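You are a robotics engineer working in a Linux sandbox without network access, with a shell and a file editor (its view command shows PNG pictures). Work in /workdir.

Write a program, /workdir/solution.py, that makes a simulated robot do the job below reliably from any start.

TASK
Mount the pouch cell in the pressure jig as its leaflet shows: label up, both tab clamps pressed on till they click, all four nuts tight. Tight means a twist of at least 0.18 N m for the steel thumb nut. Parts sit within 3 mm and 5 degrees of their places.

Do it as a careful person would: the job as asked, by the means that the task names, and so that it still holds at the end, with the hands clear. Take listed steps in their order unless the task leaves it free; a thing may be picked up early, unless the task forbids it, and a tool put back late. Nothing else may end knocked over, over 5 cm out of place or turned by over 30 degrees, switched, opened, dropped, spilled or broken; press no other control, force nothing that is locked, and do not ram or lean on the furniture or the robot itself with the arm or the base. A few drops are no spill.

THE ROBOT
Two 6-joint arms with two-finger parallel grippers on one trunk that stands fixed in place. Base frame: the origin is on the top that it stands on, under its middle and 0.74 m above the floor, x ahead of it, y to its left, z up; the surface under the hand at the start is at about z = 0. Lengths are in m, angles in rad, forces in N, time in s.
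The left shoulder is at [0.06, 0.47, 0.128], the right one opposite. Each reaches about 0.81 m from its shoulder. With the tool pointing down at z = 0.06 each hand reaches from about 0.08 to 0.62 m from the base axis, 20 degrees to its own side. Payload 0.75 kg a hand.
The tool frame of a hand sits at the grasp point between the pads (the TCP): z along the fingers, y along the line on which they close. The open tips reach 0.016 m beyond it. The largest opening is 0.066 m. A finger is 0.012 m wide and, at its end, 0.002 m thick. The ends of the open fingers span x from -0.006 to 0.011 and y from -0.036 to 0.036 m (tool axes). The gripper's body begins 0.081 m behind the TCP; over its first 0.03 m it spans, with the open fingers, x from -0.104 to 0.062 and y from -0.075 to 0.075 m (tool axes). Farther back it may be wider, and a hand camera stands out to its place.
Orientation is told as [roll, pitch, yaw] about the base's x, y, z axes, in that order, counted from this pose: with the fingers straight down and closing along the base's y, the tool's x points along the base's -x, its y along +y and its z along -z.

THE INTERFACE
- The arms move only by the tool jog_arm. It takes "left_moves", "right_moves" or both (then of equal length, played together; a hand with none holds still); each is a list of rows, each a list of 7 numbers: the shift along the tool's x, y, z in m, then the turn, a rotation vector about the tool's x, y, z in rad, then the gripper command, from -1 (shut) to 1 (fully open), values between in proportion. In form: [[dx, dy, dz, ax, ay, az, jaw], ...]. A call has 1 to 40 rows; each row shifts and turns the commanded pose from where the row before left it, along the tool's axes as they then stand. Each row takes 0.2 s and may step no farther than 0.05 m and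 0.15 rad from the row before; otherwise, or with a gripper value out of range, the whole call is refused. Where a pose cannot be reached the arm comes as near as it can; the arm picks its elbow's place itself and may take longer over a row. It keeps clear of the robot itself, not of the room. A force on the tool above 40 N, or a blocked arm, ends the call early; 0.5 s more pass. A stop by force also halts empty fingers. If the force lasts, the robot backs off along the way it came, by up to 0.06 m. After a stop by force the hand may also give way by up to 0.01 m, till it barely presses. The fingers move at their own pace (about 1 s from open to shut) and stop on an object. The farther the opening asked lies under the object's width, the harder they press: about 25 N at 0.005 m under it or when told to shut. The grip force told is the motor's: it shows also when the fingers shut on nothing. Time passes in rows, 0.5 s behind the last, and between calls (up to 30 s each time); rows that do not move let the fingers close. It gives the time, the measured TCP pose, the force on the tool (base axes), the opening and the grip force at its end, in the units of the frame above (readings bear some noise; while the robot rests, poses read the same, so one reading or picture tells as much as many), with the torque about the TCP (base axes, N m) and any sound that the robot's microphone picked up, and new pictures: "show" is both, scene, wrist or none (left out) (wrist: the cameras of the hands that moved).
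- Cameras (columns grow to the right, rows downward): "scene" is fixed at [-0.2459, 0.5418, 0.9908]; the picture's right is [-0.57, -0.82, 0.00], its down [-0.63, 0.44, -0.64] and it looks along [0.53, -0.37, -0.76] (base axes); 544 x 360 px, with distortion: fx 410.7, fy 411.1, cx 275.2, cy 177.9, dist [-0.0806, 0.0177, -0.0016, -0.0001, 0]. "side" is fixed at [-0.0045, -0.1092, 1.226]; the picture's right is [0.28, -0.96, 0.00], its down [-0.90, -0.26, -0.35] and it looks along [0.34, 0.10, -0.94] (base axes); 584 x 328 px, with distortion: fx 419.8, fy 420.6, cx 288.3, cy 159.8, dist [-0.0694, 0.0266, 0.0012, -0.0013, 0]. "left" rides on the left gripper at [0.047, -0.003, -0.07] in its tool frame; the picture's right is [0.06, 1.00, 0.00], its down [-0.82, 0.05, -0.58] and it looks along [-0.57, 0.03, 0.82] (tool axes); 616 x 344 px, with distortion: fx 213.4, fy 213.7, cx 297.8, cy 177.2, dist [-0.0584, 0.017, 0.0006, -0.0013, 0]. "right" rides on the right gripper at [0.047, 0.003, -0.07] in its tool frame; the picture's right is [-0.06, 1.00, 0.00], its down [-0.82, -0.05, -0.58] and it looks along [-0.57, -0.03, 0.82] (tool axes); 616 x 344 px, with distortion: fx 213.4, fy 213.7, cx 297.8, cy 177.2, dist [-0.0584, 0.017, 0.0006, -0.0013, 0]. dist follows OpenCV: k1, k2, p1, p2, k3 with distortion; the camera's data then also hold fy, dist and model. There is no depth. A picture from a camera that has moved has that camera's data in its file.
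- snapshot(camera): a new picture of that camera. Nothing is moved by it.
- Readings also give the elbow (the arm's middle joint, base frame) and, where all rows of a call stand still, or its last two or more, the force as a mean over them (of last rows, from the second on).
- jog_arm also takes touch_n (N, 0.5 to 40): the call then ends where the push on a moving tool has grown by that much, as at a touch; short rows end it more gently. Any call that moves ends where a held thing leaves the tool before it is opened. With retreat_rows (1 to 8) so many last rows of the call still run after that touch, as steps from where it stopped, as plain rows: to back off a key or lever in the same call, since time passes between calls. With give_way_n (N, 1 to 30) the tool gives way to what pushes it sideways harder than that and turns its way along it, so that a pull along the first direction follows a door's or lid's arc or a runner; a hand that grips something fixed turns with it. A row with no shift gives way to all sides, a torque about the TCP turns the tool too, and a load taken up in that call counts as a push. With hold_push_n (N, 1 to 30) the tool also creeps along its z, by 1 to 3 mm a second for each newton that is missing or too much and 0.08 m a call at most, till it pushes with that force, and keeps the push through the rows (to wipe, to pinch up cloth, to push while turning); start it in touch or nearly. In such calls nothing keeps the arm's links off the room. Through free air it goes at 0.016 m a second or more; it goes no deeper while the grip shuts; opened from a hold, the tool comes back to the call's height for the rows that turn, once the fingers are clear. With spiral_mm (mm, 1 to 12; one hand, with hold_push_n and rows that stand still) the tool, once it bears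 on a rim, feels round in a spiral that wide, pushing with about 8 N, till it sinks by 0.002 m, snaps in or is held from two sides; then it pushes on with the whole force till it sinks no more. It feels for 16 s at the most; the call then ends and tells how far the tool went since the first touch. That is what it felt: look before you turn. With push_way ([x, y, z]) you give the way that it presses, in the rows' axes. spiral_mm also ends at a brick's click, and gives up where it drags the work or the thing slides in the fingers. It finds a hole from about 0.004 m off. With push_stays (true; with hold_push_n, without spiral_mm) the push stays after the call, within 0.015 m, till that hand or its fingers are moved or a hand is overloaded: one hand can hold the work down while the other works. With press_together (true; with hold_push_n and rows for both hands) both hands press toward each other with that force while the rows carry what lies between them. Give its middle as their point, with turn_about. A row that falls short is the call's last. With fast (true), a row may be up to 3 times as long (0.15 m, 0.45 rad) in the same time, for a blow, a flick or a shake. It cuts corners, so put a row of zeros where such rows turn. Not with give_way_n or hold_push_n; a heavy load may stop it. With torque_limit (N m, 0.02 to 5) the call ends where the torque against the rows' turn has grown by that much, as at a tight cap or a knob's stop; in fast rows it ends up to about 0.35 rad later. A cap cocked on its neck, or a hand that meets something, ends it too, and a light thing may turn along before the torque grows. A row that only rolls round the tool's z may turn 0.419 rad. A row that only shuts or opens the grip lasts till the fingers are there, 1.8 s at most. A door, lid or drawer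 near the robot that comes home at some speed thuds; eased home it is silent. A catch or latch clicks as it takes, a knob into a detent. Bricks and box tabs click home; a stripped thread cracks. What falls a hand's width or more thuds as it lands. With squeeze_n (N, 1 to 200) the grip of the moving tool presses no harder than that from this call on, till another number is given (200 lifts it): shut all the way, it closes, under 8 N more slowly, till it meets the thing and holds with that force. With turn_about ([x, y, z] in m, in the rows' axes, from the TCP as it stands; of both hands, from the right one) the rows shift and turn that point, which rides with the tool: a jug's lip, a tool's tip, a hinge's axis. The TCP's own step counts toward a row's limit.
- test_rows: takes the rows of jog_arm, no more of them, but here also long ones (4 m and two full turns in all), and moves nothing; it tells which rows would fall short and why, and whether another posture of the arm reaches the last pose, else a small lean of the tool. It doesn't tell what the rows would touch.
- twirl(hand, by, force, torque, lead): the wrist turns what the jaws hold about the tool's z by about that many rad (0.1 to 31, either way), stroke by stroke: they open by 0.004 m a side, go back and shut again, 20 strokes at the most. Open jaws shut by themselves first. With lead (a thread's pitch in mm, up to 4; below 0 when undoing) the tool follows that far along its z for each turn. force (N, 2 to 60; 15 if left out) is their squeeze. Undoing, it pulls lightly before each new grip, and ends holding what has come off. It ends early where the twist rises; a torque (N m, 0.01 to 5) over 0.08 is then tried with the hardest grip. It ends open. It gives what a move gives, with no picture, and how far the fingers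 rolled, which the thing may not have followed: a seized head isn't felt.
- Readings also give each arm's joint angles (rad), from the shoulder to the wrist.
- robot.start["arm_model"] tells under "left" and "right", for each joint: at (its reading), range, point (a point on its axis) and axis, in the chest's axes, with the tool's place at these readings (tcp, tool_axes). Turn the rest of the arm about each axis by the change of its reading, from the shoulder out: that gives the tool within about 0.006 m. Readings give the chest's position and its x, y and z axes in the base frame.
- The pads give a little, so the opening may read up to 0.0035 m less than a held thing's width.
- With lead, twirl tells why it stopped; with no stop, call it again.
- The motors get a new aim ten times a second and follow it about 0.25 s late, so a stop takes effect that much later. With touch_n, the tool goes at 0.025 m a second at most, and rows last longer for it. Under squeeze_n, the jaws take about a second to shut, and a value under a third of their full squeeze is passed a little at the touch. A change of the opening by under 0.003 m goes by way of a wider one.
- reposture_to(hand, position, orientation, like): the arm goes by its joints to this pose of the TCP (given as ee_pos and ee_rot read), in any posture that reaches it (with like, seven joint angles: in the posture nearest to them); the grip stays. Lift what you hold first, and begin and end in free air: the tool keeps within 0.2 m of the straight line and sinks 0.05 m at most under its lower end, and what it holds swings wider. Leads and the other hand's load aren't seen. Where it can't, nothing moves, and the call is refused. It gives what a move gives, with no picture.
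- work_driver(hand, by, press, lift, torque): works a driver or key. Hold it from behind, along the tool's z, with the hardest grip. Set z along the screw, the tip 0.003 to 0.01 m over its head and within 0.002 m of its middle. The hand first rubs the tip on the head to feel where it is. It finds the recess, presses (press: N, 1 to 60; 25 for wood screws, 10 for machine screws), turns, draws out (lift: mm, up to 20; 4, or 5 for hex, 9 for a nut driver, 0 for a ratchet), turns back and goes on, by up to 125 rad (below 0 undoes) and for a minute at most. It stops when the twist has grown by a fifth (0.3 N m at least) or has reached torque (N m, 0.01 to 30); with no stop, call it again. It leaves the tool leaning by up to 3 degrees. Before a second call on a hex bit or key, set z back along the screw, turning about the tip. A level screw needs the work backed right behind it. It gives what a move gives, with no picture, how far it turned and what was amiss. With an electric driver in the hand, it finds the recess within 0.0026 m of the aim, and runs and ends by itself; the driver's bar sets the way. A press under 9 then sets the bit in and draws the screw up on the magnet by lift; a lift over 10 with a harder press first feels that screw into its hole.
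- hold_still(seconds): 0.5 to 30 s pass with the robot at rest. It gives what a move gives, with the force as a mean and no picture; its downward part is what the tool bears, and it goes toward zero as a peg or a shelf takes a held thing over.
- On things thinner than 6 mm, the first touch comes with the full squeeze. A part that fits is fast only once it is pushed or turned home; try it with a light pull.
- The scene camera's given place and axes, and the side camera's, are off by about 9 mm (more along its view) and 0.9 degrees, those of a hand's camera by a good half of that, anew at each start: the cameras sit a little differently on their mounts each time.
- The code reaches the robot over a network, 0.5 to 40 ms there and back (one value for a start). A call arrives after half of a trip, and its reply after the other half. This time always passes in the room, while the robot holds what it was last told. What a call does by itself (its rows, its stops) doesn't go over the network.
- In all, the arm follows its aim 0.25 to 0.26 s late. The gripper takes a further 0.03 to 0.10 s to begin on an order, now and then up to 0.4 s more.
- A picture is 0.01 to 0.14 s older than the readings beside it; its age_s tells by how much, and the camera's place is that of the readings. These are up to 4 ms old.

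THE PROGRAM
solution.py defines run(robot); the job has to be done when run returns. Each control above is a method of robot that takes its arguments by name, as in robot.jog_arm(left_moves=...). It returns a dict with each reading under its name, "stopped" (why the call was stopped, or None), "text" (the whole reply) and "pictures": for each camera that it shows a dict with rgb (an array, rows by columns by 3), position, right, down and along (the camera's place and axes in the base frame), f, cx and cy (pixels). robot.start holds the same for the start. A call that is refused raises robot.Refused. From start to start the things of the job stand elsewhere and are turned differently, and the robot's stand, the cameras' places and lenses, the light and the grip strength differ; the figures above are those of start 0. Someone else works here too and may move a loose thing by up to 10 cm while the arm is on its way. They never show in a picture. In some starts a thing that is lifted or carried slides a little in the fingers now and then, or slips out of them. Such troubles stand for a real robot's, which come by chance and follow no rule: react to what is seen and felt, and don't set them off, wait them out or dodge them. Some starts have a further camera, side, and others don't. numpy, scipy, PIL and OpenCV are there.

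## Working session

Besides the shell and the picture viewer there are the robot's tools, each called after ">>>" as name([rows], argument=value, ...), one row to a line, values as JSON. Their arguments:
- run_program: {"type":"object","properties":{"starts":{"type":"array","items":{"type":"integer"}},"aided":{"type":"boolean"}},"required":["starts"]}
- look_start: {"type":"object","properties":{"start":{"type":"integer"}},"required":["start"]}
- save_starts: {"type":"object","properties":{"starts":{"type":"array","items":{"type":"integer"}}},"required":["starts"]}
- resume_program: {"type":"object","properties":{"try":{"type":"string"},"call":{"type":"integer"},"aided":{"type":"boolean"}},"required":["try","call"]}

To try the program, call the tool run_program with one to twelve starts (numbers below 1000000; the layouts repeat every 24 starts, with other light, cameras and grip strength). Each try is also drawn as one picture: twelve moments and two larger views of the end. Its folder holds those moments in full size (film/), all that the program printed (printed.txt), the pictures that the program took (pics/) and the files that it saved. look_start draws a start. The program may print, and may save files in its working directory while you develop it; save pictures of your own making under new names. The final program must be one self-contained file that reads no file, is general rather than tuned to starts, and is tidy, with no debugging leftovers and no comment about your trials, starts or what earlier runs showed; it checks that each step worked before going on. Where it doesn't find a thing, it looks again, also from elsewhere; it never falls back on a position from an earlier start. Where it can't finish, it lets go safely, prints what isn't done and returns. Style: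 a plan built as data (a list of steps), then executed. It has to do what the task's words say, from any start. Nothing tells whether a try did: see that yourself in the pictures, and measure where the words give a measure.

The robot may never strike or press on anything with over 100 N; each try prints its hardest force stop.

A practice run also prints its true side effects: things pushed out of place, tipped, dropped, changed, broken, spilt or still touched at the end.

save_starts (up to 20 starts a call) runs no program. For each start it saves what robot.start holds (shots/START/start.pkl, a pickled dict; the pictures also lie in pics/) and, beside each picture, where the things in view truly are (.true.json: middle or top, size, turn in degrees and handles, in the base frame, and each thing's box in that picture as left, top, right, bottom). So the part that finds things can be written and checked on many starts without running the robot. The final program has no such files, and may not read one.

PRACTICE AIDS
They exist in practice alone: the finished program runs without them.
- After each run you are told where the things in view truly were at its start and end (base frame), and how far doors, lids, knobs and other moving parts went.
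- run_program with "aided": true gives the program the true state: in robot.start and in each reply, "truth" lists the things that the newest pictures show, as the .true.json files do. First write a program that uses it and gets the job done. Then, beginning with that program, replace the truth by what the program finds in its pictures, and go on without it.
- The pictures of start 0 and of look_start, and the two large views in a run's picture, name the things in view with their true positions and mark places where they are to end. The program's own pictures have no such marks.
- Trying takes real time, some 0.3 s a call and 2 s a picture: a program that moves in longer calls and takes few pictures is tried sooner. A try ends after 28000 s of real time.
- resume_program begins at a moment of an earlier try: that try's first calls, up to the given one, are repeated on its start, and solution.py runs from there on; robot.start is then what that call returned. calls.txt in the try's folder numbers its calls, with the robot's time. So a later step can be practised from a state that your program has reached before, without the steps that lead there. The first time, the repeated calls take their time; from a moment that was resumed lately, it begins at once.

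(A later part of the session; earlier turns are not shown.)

>>> run_program(starts=[156,157,158,159,160,161,162,163,164,165,166,167])

```text
start 156: the program ran to its end; ended at 1486 s after 945 calls; force stops 0; side effects: none; picture: runs/044_start156/film.png
truly, at the start (base frame, m): jig base middle [0.346, 0.228, 0.056], turned 8.0 degrees; silicone pad middle [0.131, 0.223, 0.004], turned 117.0 degrees; silicone pad middle [0.212, 0.427, 0.01], turned 5.0 degrees; pouch cell middle [0.122, 0.339, 0.005], turned 16.0 degrees; pressure plate middle [0.368, 0.393, 0.02], turned -108.0 degrees; black top plate middle [0.475, 0.12, 0.021], turned -90.0 degrees; blue spring middle [0.261, 0.351, 0.021], turned 144.0 degrees; blue spring middle [0.391, -0.012, 0.021], turned -24.0 degrees; blue spring middle [0.526, -0.07, 0.021], turned -37.0 degrees; blue spring middle [0.4, -0.076, 0.021], turned -117.0 degrees; black tab clamp middle [0.338, -0.074, 0.016], turned 47.0 degrees; red tab clamp middle [0.511, 0.381, 0.016], turned 64.0 degrees; steel thumb nut middle [0.153, 0.099, 0.007], turned 138.0 degrees; steel thumb nut middle [0.261, -0.068, 0.013], turned -125.0 degrees; steel thumb nut middle [0.438, 0.009, 0.013], turned -141.0 degrees; steel thumb nut middle [0.323, 0.101, 0.013], turned -100.0 degrees
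truly, at the end (base frame, m): jig base middle [0.346, 0.229, 0.056], turned 8.0 degrees; silicone pad middle [0.342, 0.251, 0.025], turned -172.0 degrees; silicone pad middle [0.342, 0.251, 0.043], turned -172.0 degrees; pouch cell middle [0.345, 0.233, 0.034], turned 8.0 degrees; pressure plate middle [0.342, 0.251, 0.061], turned -172.0 degrees; black top plate middle [0.343, 0.251, 0.1], turned -172.0 degrees; blue spring middle [0.396, 0.228, 0.07], turned -59.0 degrees; blue spring middle [0.388, 0.288, 0.07], turned -81.0 degrees; black tab clamp middle [0.336, 0.181, 0.041], turned 7.0 degrees; red tab clamp middle [0.368, 0.185, 0.041], turned 7.0 degrees; steel thumb nut middle [0.396, 0.228, 0.1], turned 156.0 degrees; steel thumb nut middle [0.289, 0.274, 0.1], turned 136.0 degrees; steel thumb nut middle [0.388, 0.287, 0.1], turned 130.0 degrees; steel thumb nut middle [0.297, 0.215, 0.1], turned -159.0 degrees; grey t-shirt middle [0.37, -0.468, 0.03], its own corners (two of the hem, then the upper outer ends) [[0.424, -0.538, 0.005], [0.407, -0.556, 0.006], [0.341, -0.51, 0.005], [0.358, -0.532, 0.005]], the middle of its top edge [0.337, -0.41, 0.032], 14% lying open; jig kit board middle [0.375, 0.21, 0.01], turned -90.0 degrees
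All four nuts resist a twist of 0.21 N m.
The cell is mounted.

start 157: the program ran to its end; ended at 1747 s after 1092 calls; force stops 0; side effects: none; picture: runs/044_start157/film.png
truly, at the start (base frame, m): jig base middle [0.18, 0.203, 0.053], turned -34.0 degrees; silicone pad middle [0.242, 0.361, 0.01], turned -180.0 degrees; silicone pad middle [0.27, 0.44, 0.01], turned -90.0 degrees; pouch cell middle [0.438, 0.389, 0.011], turned -92.0 degrees; pressure plate middle [0.475, 0.28, 0.02], turned -90.0 degrees; black top plate middle [0.475, 0.12, 0.021], turned -90.0 degrees; blue spring middle [0.155, 0.064, 0.015], turned 52.0 degrees; blue spring middle [0.325, 0.315, 0.021], turned 157.0 degrees; blue spring middle [0.399, 0.135, 0.021], turned -178.0 degrees; blue spring middle [0.381, 0.051, 0.021], turned -98.0 degrees; black tab clamp middle [0.527, 0.003, 0.016], turned 103.0 degrees; red tab clamp middle [0.19, 0.478, 0.01], turned 55.0 degrees; steel thumb nut middle [0.483, -0.052, 0.013], turned 140.0 degrees; steel thumb nut middle [0.395, 0.326, 0.013], turned -160.0 degrees; steel thumb nut middle [0.308, -0.085, 0.011], turned -142.0 degrees; steel thumb nut middle [0.318, 0.134, 0.013], turned -81.0 degrees
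truly, at the end (base frame, m): jig base middle [0.178, 0.203, 0.053], turned -37.0 degrees; silicone pad middle [0.192, 0.221, 0.023], turned 143.0 degrees; silicone pad middle [0.191, 0.221, 0.041], turned 143.0 degrees; pouch cell middle [0.181, 0.206, 0.032], turned -37.0 degrees; pressure plate middle [0.19, 0.221, 0.058], turned 143.0 degrees; black top plate middle [0.189, 0.222, 0.098], turned -37.0 degrees; blue spring middle [0.249, 0.216, 0.07], turned 74.0 degrees; blue spring middle [0.133, 0.228, 0.066], turned 99.0 degrees; blue spring middle [0.168, 0.275, 0.066], turned -83.0 degrees; black tab clamp middle [0.138, 0.176, 0.036], turned -38.0 degrees; red tab clamp middle [0.164, 0.156, 0.038], turned -37.0 degrees; steel thumb nut middle [0.211, 0.168, 0.099], turned 92.0 degrees; steel thumb nut middle [0.247, 0.216, 0.1], turned -160.0 degrees; steel thumb nut middle [0.167, 0.275, 0.096], turned -153.0 degrees; steel thumb nut middle [0.131, 0.227, 0.095], turned -106.0 degrees; grey t-shirt middle [0.37, -0.468, 0.03], its own corners (two of the hem, then the upper outer ends) [[0.424, -0.538, 0.005], [0.407, -0.556, 0.006], [0.341, -0.51, 0.005], [0.358, -0.532, 0.005]], the middle of its top edge [0.337, -0.41, 0.032], 14% lying open
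screw on nut 1: the arm did not get through: stopped in row 7 (left hand): the held thing left the tool; the commanded pose is now the measured one
All four nuts resist a twist of 0.22 N m.
The cell is mounted.

start 158: the program ran to its end; ended at 1574 s after 988 calls; force stops 0; side effects: none; picture: runs/044_start158/film.png
truly, at the start (base frame, m): jig base middle [0.315, 0.244, 0.056], turned -92.0 degrees; silicone pad middle [0.158, 0.177, 0.004], turned -129.0 degrees; silicone pad middle [0.056, 0.298, 0.004], turned 47.0 degrees; pouch cell middle [0.269, 0.441, 0.011], turned -103.0 degrees; pressure plate middle [0.489, 0.357, 0.02], turned -71.0 degrees; black top plate middle [0.475, 0.12, 0.021], turned -90.0 degrees; blue spring middle [0.188, -0.002, 0.007], turned -93.0 degrees; blue spring middle [0.381, -0.036, 0.021], turned -81.0 degrees; blue spring middle [0.404, 0.023, 0.021], turned 35.0 degrees; blue spring middle [0.346, 0.121, 0.021], turned -3.0 degrees; black tab clamp middle [0.52, -0.091, 0.01], turned 153.0 degrees; red tab clamp middle [0.503, 0.467, 0.017], turned 17.0 degrees; steel thumb nut middle [0.524, -0.003, 0.013], turned 61.0 degrees; steel thumb nut middle [0.422, -0.065, 0.013], turned -116.0 degrees; steel thumb nut middle [0.311, 0.072, 0.013], turned 175.0 degrees; steel thumb nut middle [0.194, -0.07, 0.007], turned -69.0 degrees
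truly, at the end (base frame, m): jig base middle [0.313, 0.246, 0.056], turned -92.0 degrees; silicone pad middle [0.336, 0.245, 0.044], turned -91.0 degrees; silicone pad middle [0.335, 0.244, 0.026], turned 89.0 degrees; pouch cell middle [0.317, 0.245, 0.035], turned -92.0 degrees; pressure plate middle [0.335, 0.245, 0.061], turned -92.0 degrees; black top plate middle [0.336, 0.245, 0.1], turned -91.0 degrees; blue spring middle [0.367, 0.294, 0.07], turned -173.0 degrees; blue spring middle [0.304, 0.196, 0.07], turned -67.0 degrees; blue spring middle [0.364, 0.194, 0.07], turned 22.0 degrees; blue spring middle [0.307, 0.296, 0.07], turned 23.0 degrees; black tab clamp middle [0.267, 0.263, 0.041], turned -92.0 degrees; red tab clamp middle [0.266, 0.231, 0.041], turned -91.0 degrees; steel thumb nut middle [0.367, 0.294, 0.1], turned 115.0 degrees; steel thumb nut middle [0.304, 0.196, 0.1], turned -135.0 degrees; steel thumb nut middle [0.307, 0.296, 0.1], turned 157.0 degrees; steel thumb nut middle [0.364, 0.194, 0.1], turned -69.0 degrees
press on the black clamp: the black tab clamp is no longer where it was
screw on nut 1: the fingers do not hold the thumb nut as they should
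screw on nut 3: the arm did not get through: stopped in row 8 (left hand): the held thing left the tool; the commanded pose is now the measured one
screw on nut 3: the arm did not get through: stopped in row 8 (left hand): the held thing left the tool; the commanded pose is now the measured one
All four nuts resist a twist of 0.24 N m.
The cell is mounted.

start 159: the program ran to its end; ended at 1691 s after 1057 calls; force stops 0; side effects: none; picture: runs/044_start159/film.png
truly, at the start (base frame, m): jig base middle [0.297, 0.21, 0.056], turned -90.0 degrees; silicone pad middle [0.306, 0.056, 0.01], turned -91.0 degrees; silicone pad middle [0.529, 0.379, 0.01], turned -95.0 degrees; pouch cell middle [0.379, 0.395, 0.011], turned -90.0 degrees; pressure plate middle [0.436, 0.271, 0.02], turned 95.0 degrees; black top plate middle [0.475, 0.12, 0.021], turned -90.0 degrees; blue spring middle [0.196, 0.364, 0.015], turned 179.0 degrees; blue spring middle [0.175, 0.261, 0.015], turned 32.0 degrees; blue spring middle [0.351, -0.055, 0.021], turned 128.0 degrees; blue spring middle [0.106, 0.149, 0.015], turned 111.0 degrees; black tab clamp middle [0.294, -0.101, 0.014], turned -156.0 degrees; red tab clamp middle [0.404, 0.475, 0.016], turned 48.0 degrees; steel thumb nut middle [0.23, -0.042, 0.013], turned -153.0 degrees; steel thumb nut middle [0.469, 0.028, 0.013], turned 111.0 degrees; steel thumb nut middle [0.467, -0.043, 0.013], turned -64.0 degrees; steel thumb nut middle [0.159, 0.036, 0.007], turned -176.0 degrees
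truly, at the end (base frame, m): jig base middle [0.297, 0.21, 0.056], turned -90.0 degrees; silicone pad middle [0.321, 0.21, 0.044], turned -91.0 degrees; silicone pad middle [0.32, 0.21, 0.026], turned -90.0 degrees; pouch cell middle [0.303, 0.211, 0.035], turned -91.0 degrees; pressure plate middle [0.32, 0.21, 0.061], turned 90.0 degrees; black top plate middle [0.321, 0.21, 0.1], turned -90.0 degrees; blue spring middle [0.35, 0.26, 0.07], turned 168.0 degrees; blue spring middle [0.29, 0.26, 0.07], turned 158.0 degrees; black tab clamp middle [0.252, 0.227, 0.041], turned -90.0 degrees; red tab clamp middle [0.251, 0.195, 0.041], turned -90.0 degrees; steel thumb nut middle [0.29, 0.26, 0.1], turned 147.0 degrees; steel thumb nut middle [0.35, 0.16, 0.1], turned 177.0 degrees; steel thumb nut middle [0.35, 0.26, 0.1], turned 24.0 degrees; steel thumb nut middle [0.29, 0.16, 0.1], turned 154.0 degrees; grey t-shirt middle [0.374, -0.479, 0.03], its own corners (two of the hem, then the upper outer ends) [[0.428, -0.549, 0.005], [0.411, -0.567, 0.006], [0.345, -0.521, 0.005], [0.362, -0.543, 0.005]], the middle of its top edge [0.341, -0.421, 0.032], 14% lying open; jig kit board middle [0.375, 0.21, 0.01], turned -90.0 degrees
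put on the top plate: the arm did not get through: stopped in row 9 (left hand): the held thing left the tool; the commanded pose is now the measured one
put on the top plate: the top plate does not go all the way down
All four nuts resist a twist of 0.23 N m.
The cell is mounted.

start 160: the program ran to its end; ended at 2111 s after 1378 calls; force stops 0; side effects: none; picture: runs/044_start160/film.png
truly, at the start (base frame, m): jig base middle [0.297, 0.21, 0.056], turned -90.0 degrees; silicone pad middle [0.142, 0.209, 0.004], turned 24.0 degrees; silicone pad middle [0.147, 0.291, 0.004], turned 87.0 degrees; pouch cell middle [0.379, 0.395, 0.011], turned -90.0 degrees; pressure plate middle [0.477, 0.289, 0.02], turned -18.0 degrees; black top plate middle [0.494, 0.142, 0.021], turned -7.0 degrees; blue spring middle [0.215, 0.035, 0.021], turned -87.0 degrees; blue spring middle [0.435, -0.024, 0.021], turned -131.0 degrees; blue spring middle [0.483, -0.095, 0.007], turned -179.0 degrees; blue spring middle [0.114, 0.072, 0.015], turned -34.0 degrees; black tab clamp middle [0.44, -0.083, 0.012], turned 161.0 degrees; red tab clamp middle [0.278, 0.378, 0.016], turned 132.0 degrees; steel thumb nut middle [0.277, 0.053, 0.013], turned 25.0 degrees; steel thumb nut middle [0.076, -0.053, 0.007], turned -158.0 degrees; steel thumb nut middle [0.114, 0.127, 0.007], turned 172.0 degrees; steel thumb nut middle [0.548, 0.004, 0.01], turned -64.0 degrees
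truly, at the end (base frame, m): jig base middle [0.298, 0.211, 0.056], turned -90.0 degrees; silicone pad middle [0.32, 0.211, 0.025], turned 90.0 degrees; silicone pad middle [0.321, 0.211, 0.043], turned 90.0 degrees; pouch cell middle [0.302, 0.211, 0.034], turned -90.0 degrees; pressure plate middle [0.321, 0.211, 0.061], turned -90.0 degrees; black top plate middle [0.321, 0.212, 0.1], turned -90.0 degrees; blue spring middle [0.291, 0.161, 0.07], turned -159.0 degrees; blue spring middle [0.351, 0.261, 0.07], turned -112.0 degrees; black tab clamp middle [0.252, 0.227, 0.041], turned -90.0 degrees; red tab clamp middle [0.252, 0.195, 0.041], turned -90.0 degrees; steel thumb nut middle [0.291, 0.261, 0.1], turned -138.0 degrees; steel thumb nut middle [0.29, 0.161, 0.1], turned 80.0 degrees; steel thumb nut middle [0.35, 0.161, 0.1], turned 149.0 degrees; steel thumb nut middle [0.351, 0.261, 0.1], turned -88.0 degrees; grey t-shirt middle [0.37, -0.468, 0.03], its own corners (two of the hem, then the upper outer ends) [[0.424, -0.538, 0.005], [0.407, -0.556, 0.006], [0.341, -0.51, 0.005], [0.358, -0.532, 0.005]], the middle of its top edge [0.337, -0.41, 0.032], 14% lying open; jig kit board middle [0.375, 0.21, 0.01], turned -90.0 degrees
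lay in the cell, label up: the pouch cell is no longer where it was
put on the pressure plate: the arm did not get through: stopped in row 15 (left hand): the held thing left the tool; the commanded pose is now the measured one
put on the pressure plate: no loose pressure plate is in sight
put on the pressure plate: the pressure plate is no longer where it was
put on the pressure plate: the pressure plate is no longer where it was
screw on nut 2: the arm did not get through: stopped in row 8 (left hand): the held thing left the tool; the commanded pose is now the measured one
All four nuts resist a twist of 0.23 N m.
The cell is mounted.

start 161: the program ran to its end; ended at 1685 s after 1053 calls; force stops 0; side effects: none; picture: runs/044_start161/film.png
truly, at the start (base frame, m): jig base middle [0.285, 0.234, 0.056], turned -79.0 degrees; silicone pad middle [0.19, 0.37, 0.008], turned -20.0 degrees; silicone pad middle [0.227, 0.463, 0.01], turned 114.0 degrees; pouch cell middle [0.379, 0.395, 0.011], turned -90.0 degrees; pressure plate middle [0.475, 0.28, 0.02], turned -90.0 degrees; black top plate middle [0.452, 0.119, 0.021], turned -148.0 degrees; blue spring middle [0.332, 0.342, 0.021], turned 165.0 degrees; blue spring middle [0.36, -0.095, 0.007], turned -180.0 degrees; blue spring middle [0.434, -0.047, 0.021], turned -149.0 degrees; blue spring middle [0.191, 0.062, 0.015], turned -65.0 degrees; black tab clamp middle [0.324, -0.093, 0.01], turned -77.0 degrees; red tab clamp middle [0.285, 0.346, 0.016], turned 43.0 degrees; steel thumb nut middle [0.312, 0.105, 0.013], turned 32.0 degrees; steel thumb nut middle [0.323, 0.052, 0.013], turned 46.0 degrees; steel thumb nut middle [0.408, 0.004, 0.013], turned -16.0 degrees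; steel thumb nut middle [0.201, 0.118, 0.008], turned -102.0 degrees
truly, at the end (base frame, m): jig base middle [0.284, 0.234, 0.056], turned -80.0 degrees; silicone pad middle [0.307, 0.238, 0.025], turned -80.0 degrees; silicone pad middle [0.306, 0.239, 0.043], turned 100.0 degrees; pouch cell middle [0.289, 0.235, 0.034], turned -80.0 degrees; pressure plate middle [0.307, 0.238, 0.061], turned -80.0 degrees; black top plate middle [0.307, 0.239, 0.1], turned -80.0 degrees; blue spring middle [0.268, 0.282, 0.07], turned -147.0 degrees; blue spring middle [0.328, 0.293, 0.07], turned 8.0 degrees; blue spring middle [0.285, 0.184, 0.07], turned -164.0 degrees; blue spring middle [0.345, 0.194, 0.07], turned -15.0 degrees; black tab clamp middle [0.236, 0.242, 0.041], turned -80.0 degrees; red tab clamp middle [0.242, 0.211, 0.041], turned -81.0 degrees; steel thumb nut middle [0.344, 0.194, 0.1], turned 35.0 degrees; steel thumb nut middle [0.268, 0.282, 0.1], turned -11.0 degrees; steel thumb nut middle [0.285, 0.184, 0.1], turned -109.0 degrees; steel thumb nut middle [0.327, 0.292, 0.1], turned 94.0 degrees
put on the top plate: the top plate does not go all the way down
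All four nuts resist a twist of 0.23 N m.
The cell is mounted.

start 162: the program ran to its end; ended at 1536 s after 973 calls; force stops 0; side effects: none; picture: runs/044_start162/film.png
truly, at the start (base frame, m): jig base middle [0.298, 0.21, 0.056], turned -90.0 degrees; silicone pad middle [0.188, 0.411, 0.007], turned -91.0 degrees; silicone pad middle [0.267, 0.451, 0.01], turned -2.0 degrees; pouch cell middle [0.348, 0.366, 0.011], turned 13.0 degrees; pressure plate middle [0.495, 0.35, 0.02], turned -111.0 degrees; black top plate middle [0.475, 0.074, 0.021], turned 102.0 degrees; blue spring middle [0.136, 0.068, 0.015], turned -131.0 degrees; blue spring middle [0.191, -0.073, 0.015], turned -123.0 degrees; blue spring middle [0.183, 0.112, 0.015], turned 142.0 degrees; blue spring middle [0.391, 0.105, 0.021], turned 121.0 degrees; black tab clamp middle [0.263, 0.117, 0.016], turned -37.0 degrees; red tab clamp middle [0.195, 0.297, 0.01], turned 177.0 degrees; steel thumb nut middle [0.193, 0.346, 0.007], turned 71.0 degrees; steel thumb nut middle [0.377, -0.06, 0.013], turned -81.0 degrees; steel thumb nut middle [0.289, 0.054, 0.013], turned -109.0 degrees; steel thumb nut middle [0.244, -0.065, 0.013], turned -135.0 degrees
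truly, at the end (base frame, m): jig base middle [0.297, 0.21, 0.056], turned -90.0 degrees; silicone pad middle [0.32, 0.21, 0.025], turned -91.0 degrees; silicone pad middle [0.32, 0.211, 0.043], turned 90.0 degrees; pouch cell middle [0.302, 0.21, 0.034], turned -90.0 degrees; pressure plate middle [0.32, 0.211, 0.061], turned -91.0 degrees; black top plate middle [0.32, 0.21, 0.1], turned 90.0 degrees; blue spring middle [0.35, 0.161, 0.07], turned -101.0 degrees; blue spring middle [0.291, 0.26, 0.07], turned -71.0 degrees; blue spring middle [0.29, 0.16, 0.07], turned 159.0 degrees; blue spring middle [0.35, 0.26, 0.07], turned 86.0 degrees; black tab clamp middle [0.251, 0.227, 0.041], turned -91.0 degrees; red tab clamp middle [0.251, 0.195, 0.041], turned -90.0 degrees; steel thumb nut middle [0.29, 0.161, 0.1], turned 15.0 degrees; steel thumb nut middle [0.35, 0.26, 0.1], turned 89.0 degrees; steel thumb nut middle [0.29, 0.261, 0.1], turned 163.0 degrees; steel thumb nut middle [0.35, 0.16, 0.1], turned -136.0 degrees
screw on nut 4: the arm did not get through: stopped in row 8 (left hand): the held thing left the tool; the commanded pose is now the measured one
screw on nut 4: the thumb nut is no longer where it was
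All four nuts resist a twist of 0.23 N m.
The cell is mounted.

start 163: the program ran to its end; ended at 1454 s after 931 calls; force stops 0; side effects: none; picture: runs/044_start163/film.png
truly, at the start (base frame, m): jig base middle [0.303, 0.207, 0.056], turned 87.0 degrees; silicone pad middle [0.46, 0.348, 0.01], turned 78.0 degrees; silicone pad middle [0.418, 0.462, 0.01], turned 91.0 degrees; pouch cell middle [0.349, 0.377, 0.011], turned -179.0 degrees; pressure plate middle [0.469, 0.238, 0.02], turned -178.0 degrees; black top plate middle [0.475, 0.12, 0.021], turned -90.0 degrees; blue spring middle [0.167, 0.255, 0.015], turned -152.0 degrees; blue spring middle [0.31, 0.05, 0.021], turned 179.0 degrees; blue spring middle [0.306, 0.298, 0.021], turned -130.0 degrees; blue spring middle [0.403, 0.018, 0.021], turned 92.0 degrees; black tab clamp middle [0.53, -0.042, 0.016], turned -2.0 degrees; red tab clamp middle [0.156, 0.379, 0.01], turned 75.0 degrees; steel thumb nut middle [0.195, 0.298, 0.007], turned -86.0 degrees; steel thumb nut middle [0.143, 0.134, 0.007], turned 63.0 degrees; steel thumb nut middle [0.321, 0.095, 0.013], turned -114.0 degrees; steel thumb nut middle [0.428, -0.058, 0.013], turned 88.0 degrees
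truly, at the end (base frame, m): jig base middle [0.303, 0.207, 0.056], turned 86.0 degrees; silicone pad middle [0.281, 0.208, 0.044], turned 86.0 degrees; silicone pad middle [0.281, 0.208, 0.026], turned 86.0 degrees; pouch cell middle [0.298, 0.207, 0.035], turned 86.0 degrees; pressure plate middle [0.28, 0.208, 0.061], turned 86.0 degrees; black top plate middle [0.28, 0.208, 0.1], turned -94.0 degrees; blue spring middle [0.253, 0.26, 0.07], turned -164.0 degrees; blue spring middle [0.313, 0.256, 0.071], turned -150.0 degrees; blue spring middle [0.307, 0.156, 0.07], turned -81.0 degrees; blue spring middle [0.246, 0.161, 0.07], turned 64.0 degrees; black tab clamp middle [0.347, 0.187, 0.041], turned 86.0 degrees; red tab clamp middle [0.35, 0.219, 0.041], turned 86.0 degrees; steel thumb nut middle [0.306, 0.156, 0.1], turned 10.0 degrees; steel thumb nut middle [0.247, 0.16, 0.1], turned 77.0 degrees; steel thumb nut middle [0.254, 0.26, 0.1], turned -8.0 degrees; steel thumb nut middle [0.314, 0.256, 0.1], turned 84.0 degrees
press on the red clamp: the arm did not get through: out of reach
put on spring 4: the spring is no longer where it was
All four nuts resist a twist of 0.23 N m.
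The cell is mounted.

start 164: the program ran to its end; ended at 1654 s after 1040 calls; force stops 0; side effects: none; picture: runs/044_start164/film.png
truly, at the start (base frame, m): jig base middle [0.149, 0.184, 0.053], turned 7.0 degrees; silicone pad middle [0.251, 0.334, 0.01], turned 84.0 degrees; silicone pad middle [0.213, 0.441, 0.01], turned 133.0 degrees; pouch cell middle [0.331, 0.462, 0.011], turned -84.0 degrees; pressure plate middle [0.475, 0.28, 0.02], turned -90.0 degrees; black top plate middle [0.475, 0.12, 0.021], turned -90.0 degrees; blue spring middle [0.226, 0.036, 0.021], turned -131.0 degrees; blue spring middle [0.452, -0.045, 0.021], turned 174.0 degrees; blue spring middle [0.554, -0.083, 0.015], turned -71.0 degrees; blue spring middle [0.339, -0.093, 0.015], turned 48.0 degrees; black tab clamp middle [0.397, 0.072, 0.016], turned 172.0 degrees; red tab clamp middle [0.386, 0.209, 0.016], turned 174.0 degrees; steel thumb nut middle [0.043, 0.084, 0.007], turned -29.0 degrees; steel thumb nut middle [0.279, -0.04, 0.013], turned -87.0 degrees; steel thumb nut middle [0.364, 0.317, 0.013], turned 3.0 degrees; steel thumb nut middle [0.549, -0.034, 0.008], turned 66.0 degrees
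truly, at the end (base frame, m): jig base middle [0.149, 0.184, 0.053], turned 5.0 degrees; silicone pad middle [0.147, 0.207, 0.04], turned 5.0 degrees; silicone pad middle [0.148, 0.206, 0.022], turned 5.0 degrees; pouch cell middle [0.148, 0.189, 0.032], turned 5.0 degrees; pressure plate middle [0.146, 0.207, 0.058], turned -175.0 degrees; black top plate middle [0.145, 0.207, 0.097], turned -175.0 degrees; blue spring middle [0.098, 0.172, 0.066], turned -47.0 degrees; blue spring middle [0.093, 0.232, 0.065], turned 147.0 degrees; blue spring middle [0.198, 0.182, 0.069], turned -165.0 degrees; blue spring middle [0.193, 0.241, 0.068], turned 43.0 degrees; black tab clamp middle [0.138, 0.137, 0.038], turned 5.0 degrees; red tab clamp middle [0.169, 0.139, 0.039], turned 5.0 degrees; steel thumb nut middle [0.192, 0.242, 0.098], turned -41.0 degrees; steel thumb nut middle [0.198, 0.182, 0.099], turned -12.0 degrees; steel thumb nut middle [0.098, 0.173, 0.096], turned -85.0 degrees; steel thumb nut middle [0.093, 0.233, 0.094], turned 129.0 degrees
lay in the cell, label up: the pouch cell is no longer where it was
lay in the cell, label up: the pouch cell has slid too far in the fingers
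put on spring 1: the spring does not go all the way down
screw on nut 2: the arm did not get through: stopped in row 8 (left hand): the held thing left the tool; the commanded pose is now the measured one
All four nuts resist a twist of 0.24 N m.
The cell is mounted.

start 165: the program ran to its end; ended at 1868 s after 1150 calls; force stops 0; side effects: none; picture: runs/044_start165/film.png
truly, at the start (base frame, m): jig base middle [0.201, 0.203, 0.053], turned -12.0 degrees; silicone pad middle [0.4, 0.475, 0.01], turned 96.0 degrees; silicone pad middle [0.245, 0.339, 0.01], turned 119.0 degrees; pouch cell middle [0.379, 0.395, 0.011], turned -90.0 degrees; pressure plate middle [0.43, 0.282, 0.02], turned 74.0 degrees; black top plate middle [0.495, 0.095, 0.021], turned 1.0 degrees; blue spring middle [0.194, -0.011, 0.007], turned 100.0 degrees; blue spring middle [0.389, 0.068, 0.021], turned 101.0 degrees; blue spring middle [0.359, 0.106, 0.021], turned 144.0 degrees; blue spring middle [0.332, -0.036, 0.021], turned -158.0 degrees; black tab clamp middle [0.548, -0.062, 0.014], turned 0.0 degrees; red tab clamp middle [0.525, 0.474, 0.016], turned 81.0 degrees; steel thumb nut middle [0.53, 0.0, 0.013], turned 95.0 degrees; steel thumb nut middle [0.126, 0.074, 0.007], turned 98.0 degrees; steel thumb nut middle [0.429, -0.009, 0.013], turned -144.0 degrees; steel thumb nut middle [0.43, -0.057, 0.013], turned 176.0 degrees
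truly, at the end (base frame, m): jig base middle [0.197, 0.204, 0.053], turned -16.0 degrees; silicone pad middle [0.204, 0.225, 0.023], turned -15.0 degrees; silicone pad middle [0.203, 0.226, 0.041], turned -15.0 degrees; pouch cell middle [0.198, 0.208, 0.032], turned -15.0 degrees; pressure plate middle [0.202, 0.226, 0.058], turned -16.0 degrees; black top plate middle [0.199, 0.226, 0.098], turned -16.0 degrees; blue spring middle [0.161, 0.269, 0.065], turned -131.0 degrees; blue spring middle [0.258, 0.241, 0.071], turned 98.0 degrees; blue spring middle [0.145, 0.211, 0.065], turned 112.0 degrees; blue spring middle [0.241, 0.184, 0.071], turned -145.0 degrees; black tab clamp middle [0.17, 0.164, 0.037], turned -16.0 degrees; red tab clamp middle [0.201, 0.155, 0.039], turned -15.0 degrees; steel thumb nut middle [0.16, 0.268, 0.095], turned -73.0 degrees; steel thumb nut middle [0.256, 0.242, 0.101], turned 78.0 degrees; steel thumb nut middle [0.144, 0.211, 0.095], turned 62.0 degrees; steel thumb nut middle [0.24, 0.184, 0.101], turned 51.0 degrees
lay in the cell, label up: the arm did not get through: stopped in row 8 (left hand): the held thing left the tool; the commanded pose is now the measured one
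press on the black clamp: the arm does not reach the pose it needs
put on the pressure plate: the arm did not get through: stopped in row 13 (left hand): the held thing left the tool; the commanded pose is now the measured one
put on the pressure plate: the pressure plate is no longer where it was
All four nuts resist a twist of 0.23 N m.
The cell is mounted.

start 166: the program ran to its end; ended at 1552 s after 1020 calls; force stops 0; side effects: none; picture: runs/044_start166/film.png
truly, at the start (base frame, m): jig base middle [0.211, 0.185, 0.054], turned 97.0 degrees; silicone pad middle [0.27, 0.35, 0.01], turned -90.0 degrees; silicone pad middle [0.179, 0.345, 0.007], turned 126.0 degrees; pouch cell middle [0.206, 0.441, 0.011], turned 58.0 degrees; pressure plate middle [0.475, 0.28, 0.02], turned -90.0 degrees; black top plate middle [0.475, 0.12, 0.021], turned -90.0 degrees; blue spring middle [0.377, -0.095, 0.007], turned 0.0 degrees; blue spring middle [0.25, -0.05, 0.021], turned 75.0 degrees; blue spring middle [0.192, -0.075, 0.015], turned -149.0 degrees; blue spring middle [0.334, -0.05, 0.021], turned 97.0 degrees; black tab clamp middle [0.139, 0.015, 0.01], turned 92.0 degrees; red tab clamp middle [0.4, 0.35, 0.016], turned -90.0 degrees; steel thumb nut middle [0.549, -0.077, 0.01], turned -128.0 degrees; steel thumb nut middle [0.399, 0.124, 0.013], turned -43.0 degrees; steel thumb nut middle [0.425, -0.047, 0.013], turned 167.0 degrees; steel thumb nut middle [0.494, -0.065, 0.013], turned -12.0 degrees
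truly, at the end (base frame, m): jig base middle [0.206, 0.182, 0.053], turned 92.0 degrees; silicone pad middle [0.184, 0.181, 0.04], turned -88.0 degrees; silicone pad middle [0.185, 0.181, 0.022], turned 92.0 degrees; pouch cell middle [0.202, 0.182, 0.032], turned 92.0 degrees; pressure plate middle [0.183, 0.181, 0.057], turned -88.0 degrees; black top plate middle [0.18, 0.181, 0.097], turned -88.0 degrees; blue spring middle [0.154, 0.13, 0.065], turned -7.0 degrees; blue spring middle [0.211, 0.232, 0.069], turned 80.0 degrees; blue spring middle [0.214, 0.132, 0.069], turned -127.0 degrees; blue spring middle [0.151, 0.231, 0.065], turned 86.0 degrees; black tab clamp middle [0.253, 0.167, 0.041], turned 92.0 degrees; red tab clamp middle [0.252, 0.199, 0.041], turned 93.0 degrees; steel thumb nut middle [0.152, 0.131, 0.095], turned -49.0 degrees; steel thumb nut middle [0.212, 0.132, 0.099], turned -96.0 degrees; steel thumb nut middle [0.15, 0.23, 0.095], turned -147.0 degrees; steel thumb nut middle [0.209, 0.232, 0.099], turned 7.0 degrees
screw on nut 4: the thumb nut is no longer where it was
screw on nut 4: the thumb nut is no longer where it was
All four nuts resist a twist of 0.24 N m.
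The cell is mounted.

start 167: the program ran to its end; ended at 1531 s after 956 calls; force stops 0; side effects: none; picture: runs/044_start167/film.png
truly, at the start (base frame, m): jig base middle [0.297, 0.21, 0.056], turned -90.0 degrees; silicone pad middle [0.402, 0.407, 0.01], turned 77.0 degrees; silicone pad middle [0.207, 0.438, 0.01], turned -160.0 degrees; pouch cell middle [0.288, 0.444, 0.011], turned -177.0 degrees; pressure plate middle [0.475, 0.28, 0.02], turned -90.0 degrees; black top plate middle [0.322, -0.032, 0.021], turned -177.0 degrees; blue spring middle [0.109, -0.064, 0.015], turned 174.0 degrees; blue spring middle [0.227, 0.309, 0.021], turned 93.0 degrees; blue spring middle [0.344, 0.116, 0.021], turned -1.0 degrees; blue spring middle [0.168, 0.147, 0.015], turned -13.0 degrees; black tab clamp middle [0.329, 0.068, 0.016], turned 99.0 degrees; red tab clamp middle [0.568, 0.179, 0.01], turned -9.0 degrees; steel thumb nut middle [0.171, 0.248, 0.007], turned 74.0 degrees; steel thumb nut middle [0.425, 0.008, 0.013], turned -88.0 degrees; steel thumb nut middle [0.352, 0.307, 0.013], turned -45.0 degrees; steel thumb nut middle [0.216, 0.102, 0.013], turned -39.0 degrees
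truly, at the end (base frame, m): jig base middle [0.298, 0.21, 0.056], turned -91.0 degrees; silicone pad middle [0.32, 0.21, 0.025], turned 89.0 degrees; silicone pad middle [0.321, 0.211, 0.043], turned 89.0 degrees; pouch cell middle [0.302, 0.211, 0.034], turned -91.0 degrees; pressure plate middle [0.32, 0.211, 0.061], turned -91.0 degrees; black top plate middle [0.321, 0.211, 0.1], turned -91.0 degrees; blue spring middle [0.29, 0.161, 0.07], turned -159.0 degrees; blue spring middle [0.291, 0.26, 0.07], turned 127.0 degrees; blue spring middle [0.351, 0.26, 0.07], turned -140.0 degrees; blue spring middle [0.35, 0.16, 0.07], turned 22.0 degrees; black tab clamp middle [0.252, 0.227, 0.041], turned -90.0 degrees; red tab clamp middle [0.251, 0.195, 0.041], turned -90.0 degrees; steel thumb nut middle [0.351, 0.26, 0.1], turned -56.0 degrees; steel thumb nut middle [0.35, 0.16, 0.1], turned -159.0 degrees; steel thumb nut middle [0.291, 0.26, 0.1], turned -102.0 degrees; steel thumb nut middle [0.29, 0.16, 0.1], turned -171.0 degrees
All four nuts resist a twist of 0.23 N m.
The cell is mounted.
```

View /workdir/runs/044_start165/film.png

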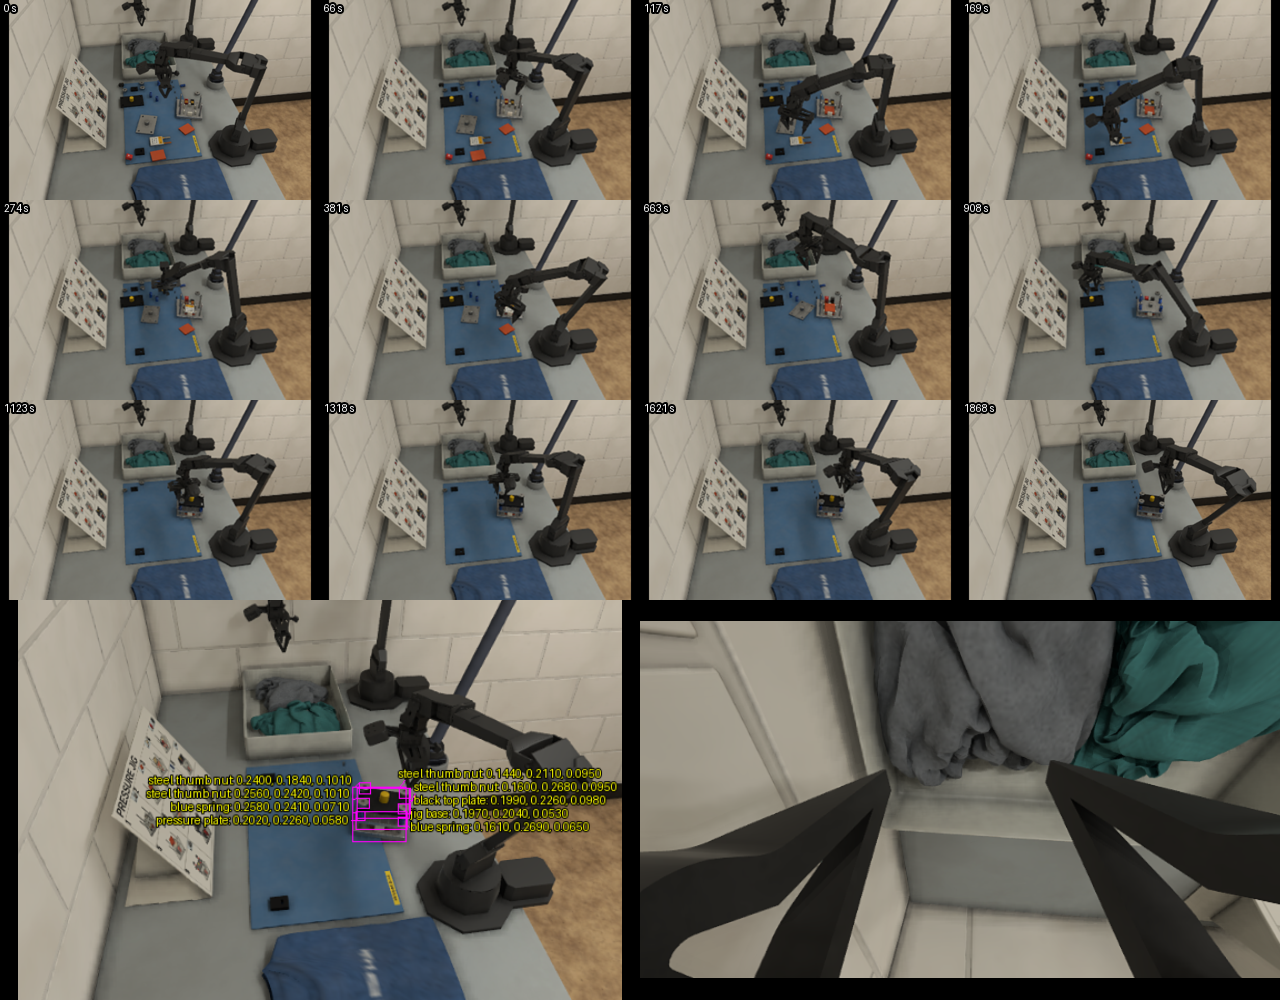

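```bash
cd /workdir && cp solution.py solution_044.py && cp -r src src_old8 && ls runs/044_start165 runs/044_start165/film && cat dev/en.py
```

```text
runs/044_start165:
calls.txt
film
film.png
pics
printed.txt
solution.py

runs/044_start165/film:
00_0s.png
01_66s.png
02_117s.png
03_169s.png
04_274s.png
05_381s.png
06_663s.png
07_908s.png
08_1123s.png
09_1318s.png
10_1621s.png
11_1868s.png
import glob,re,sys,collections
S=collections.defaultdict(list)
for a in sys.argv[1:]:
  for f in sorted(glob.glob(f'/workdir/runs/{a}*/log.txt')):
    for part in open(f).read().split('== ')[1:]:
        name=re.sub(r' \d$','',part.split(' [')[0]);n=part.count('   enter')
        if n: S[name].append((n,f.split('/')[-2]))
for k,v in S.items(): print(k,sorted(collections.Counter(n for n,_ in v).items()),[(r,n) for n,r in v if n>3])
```

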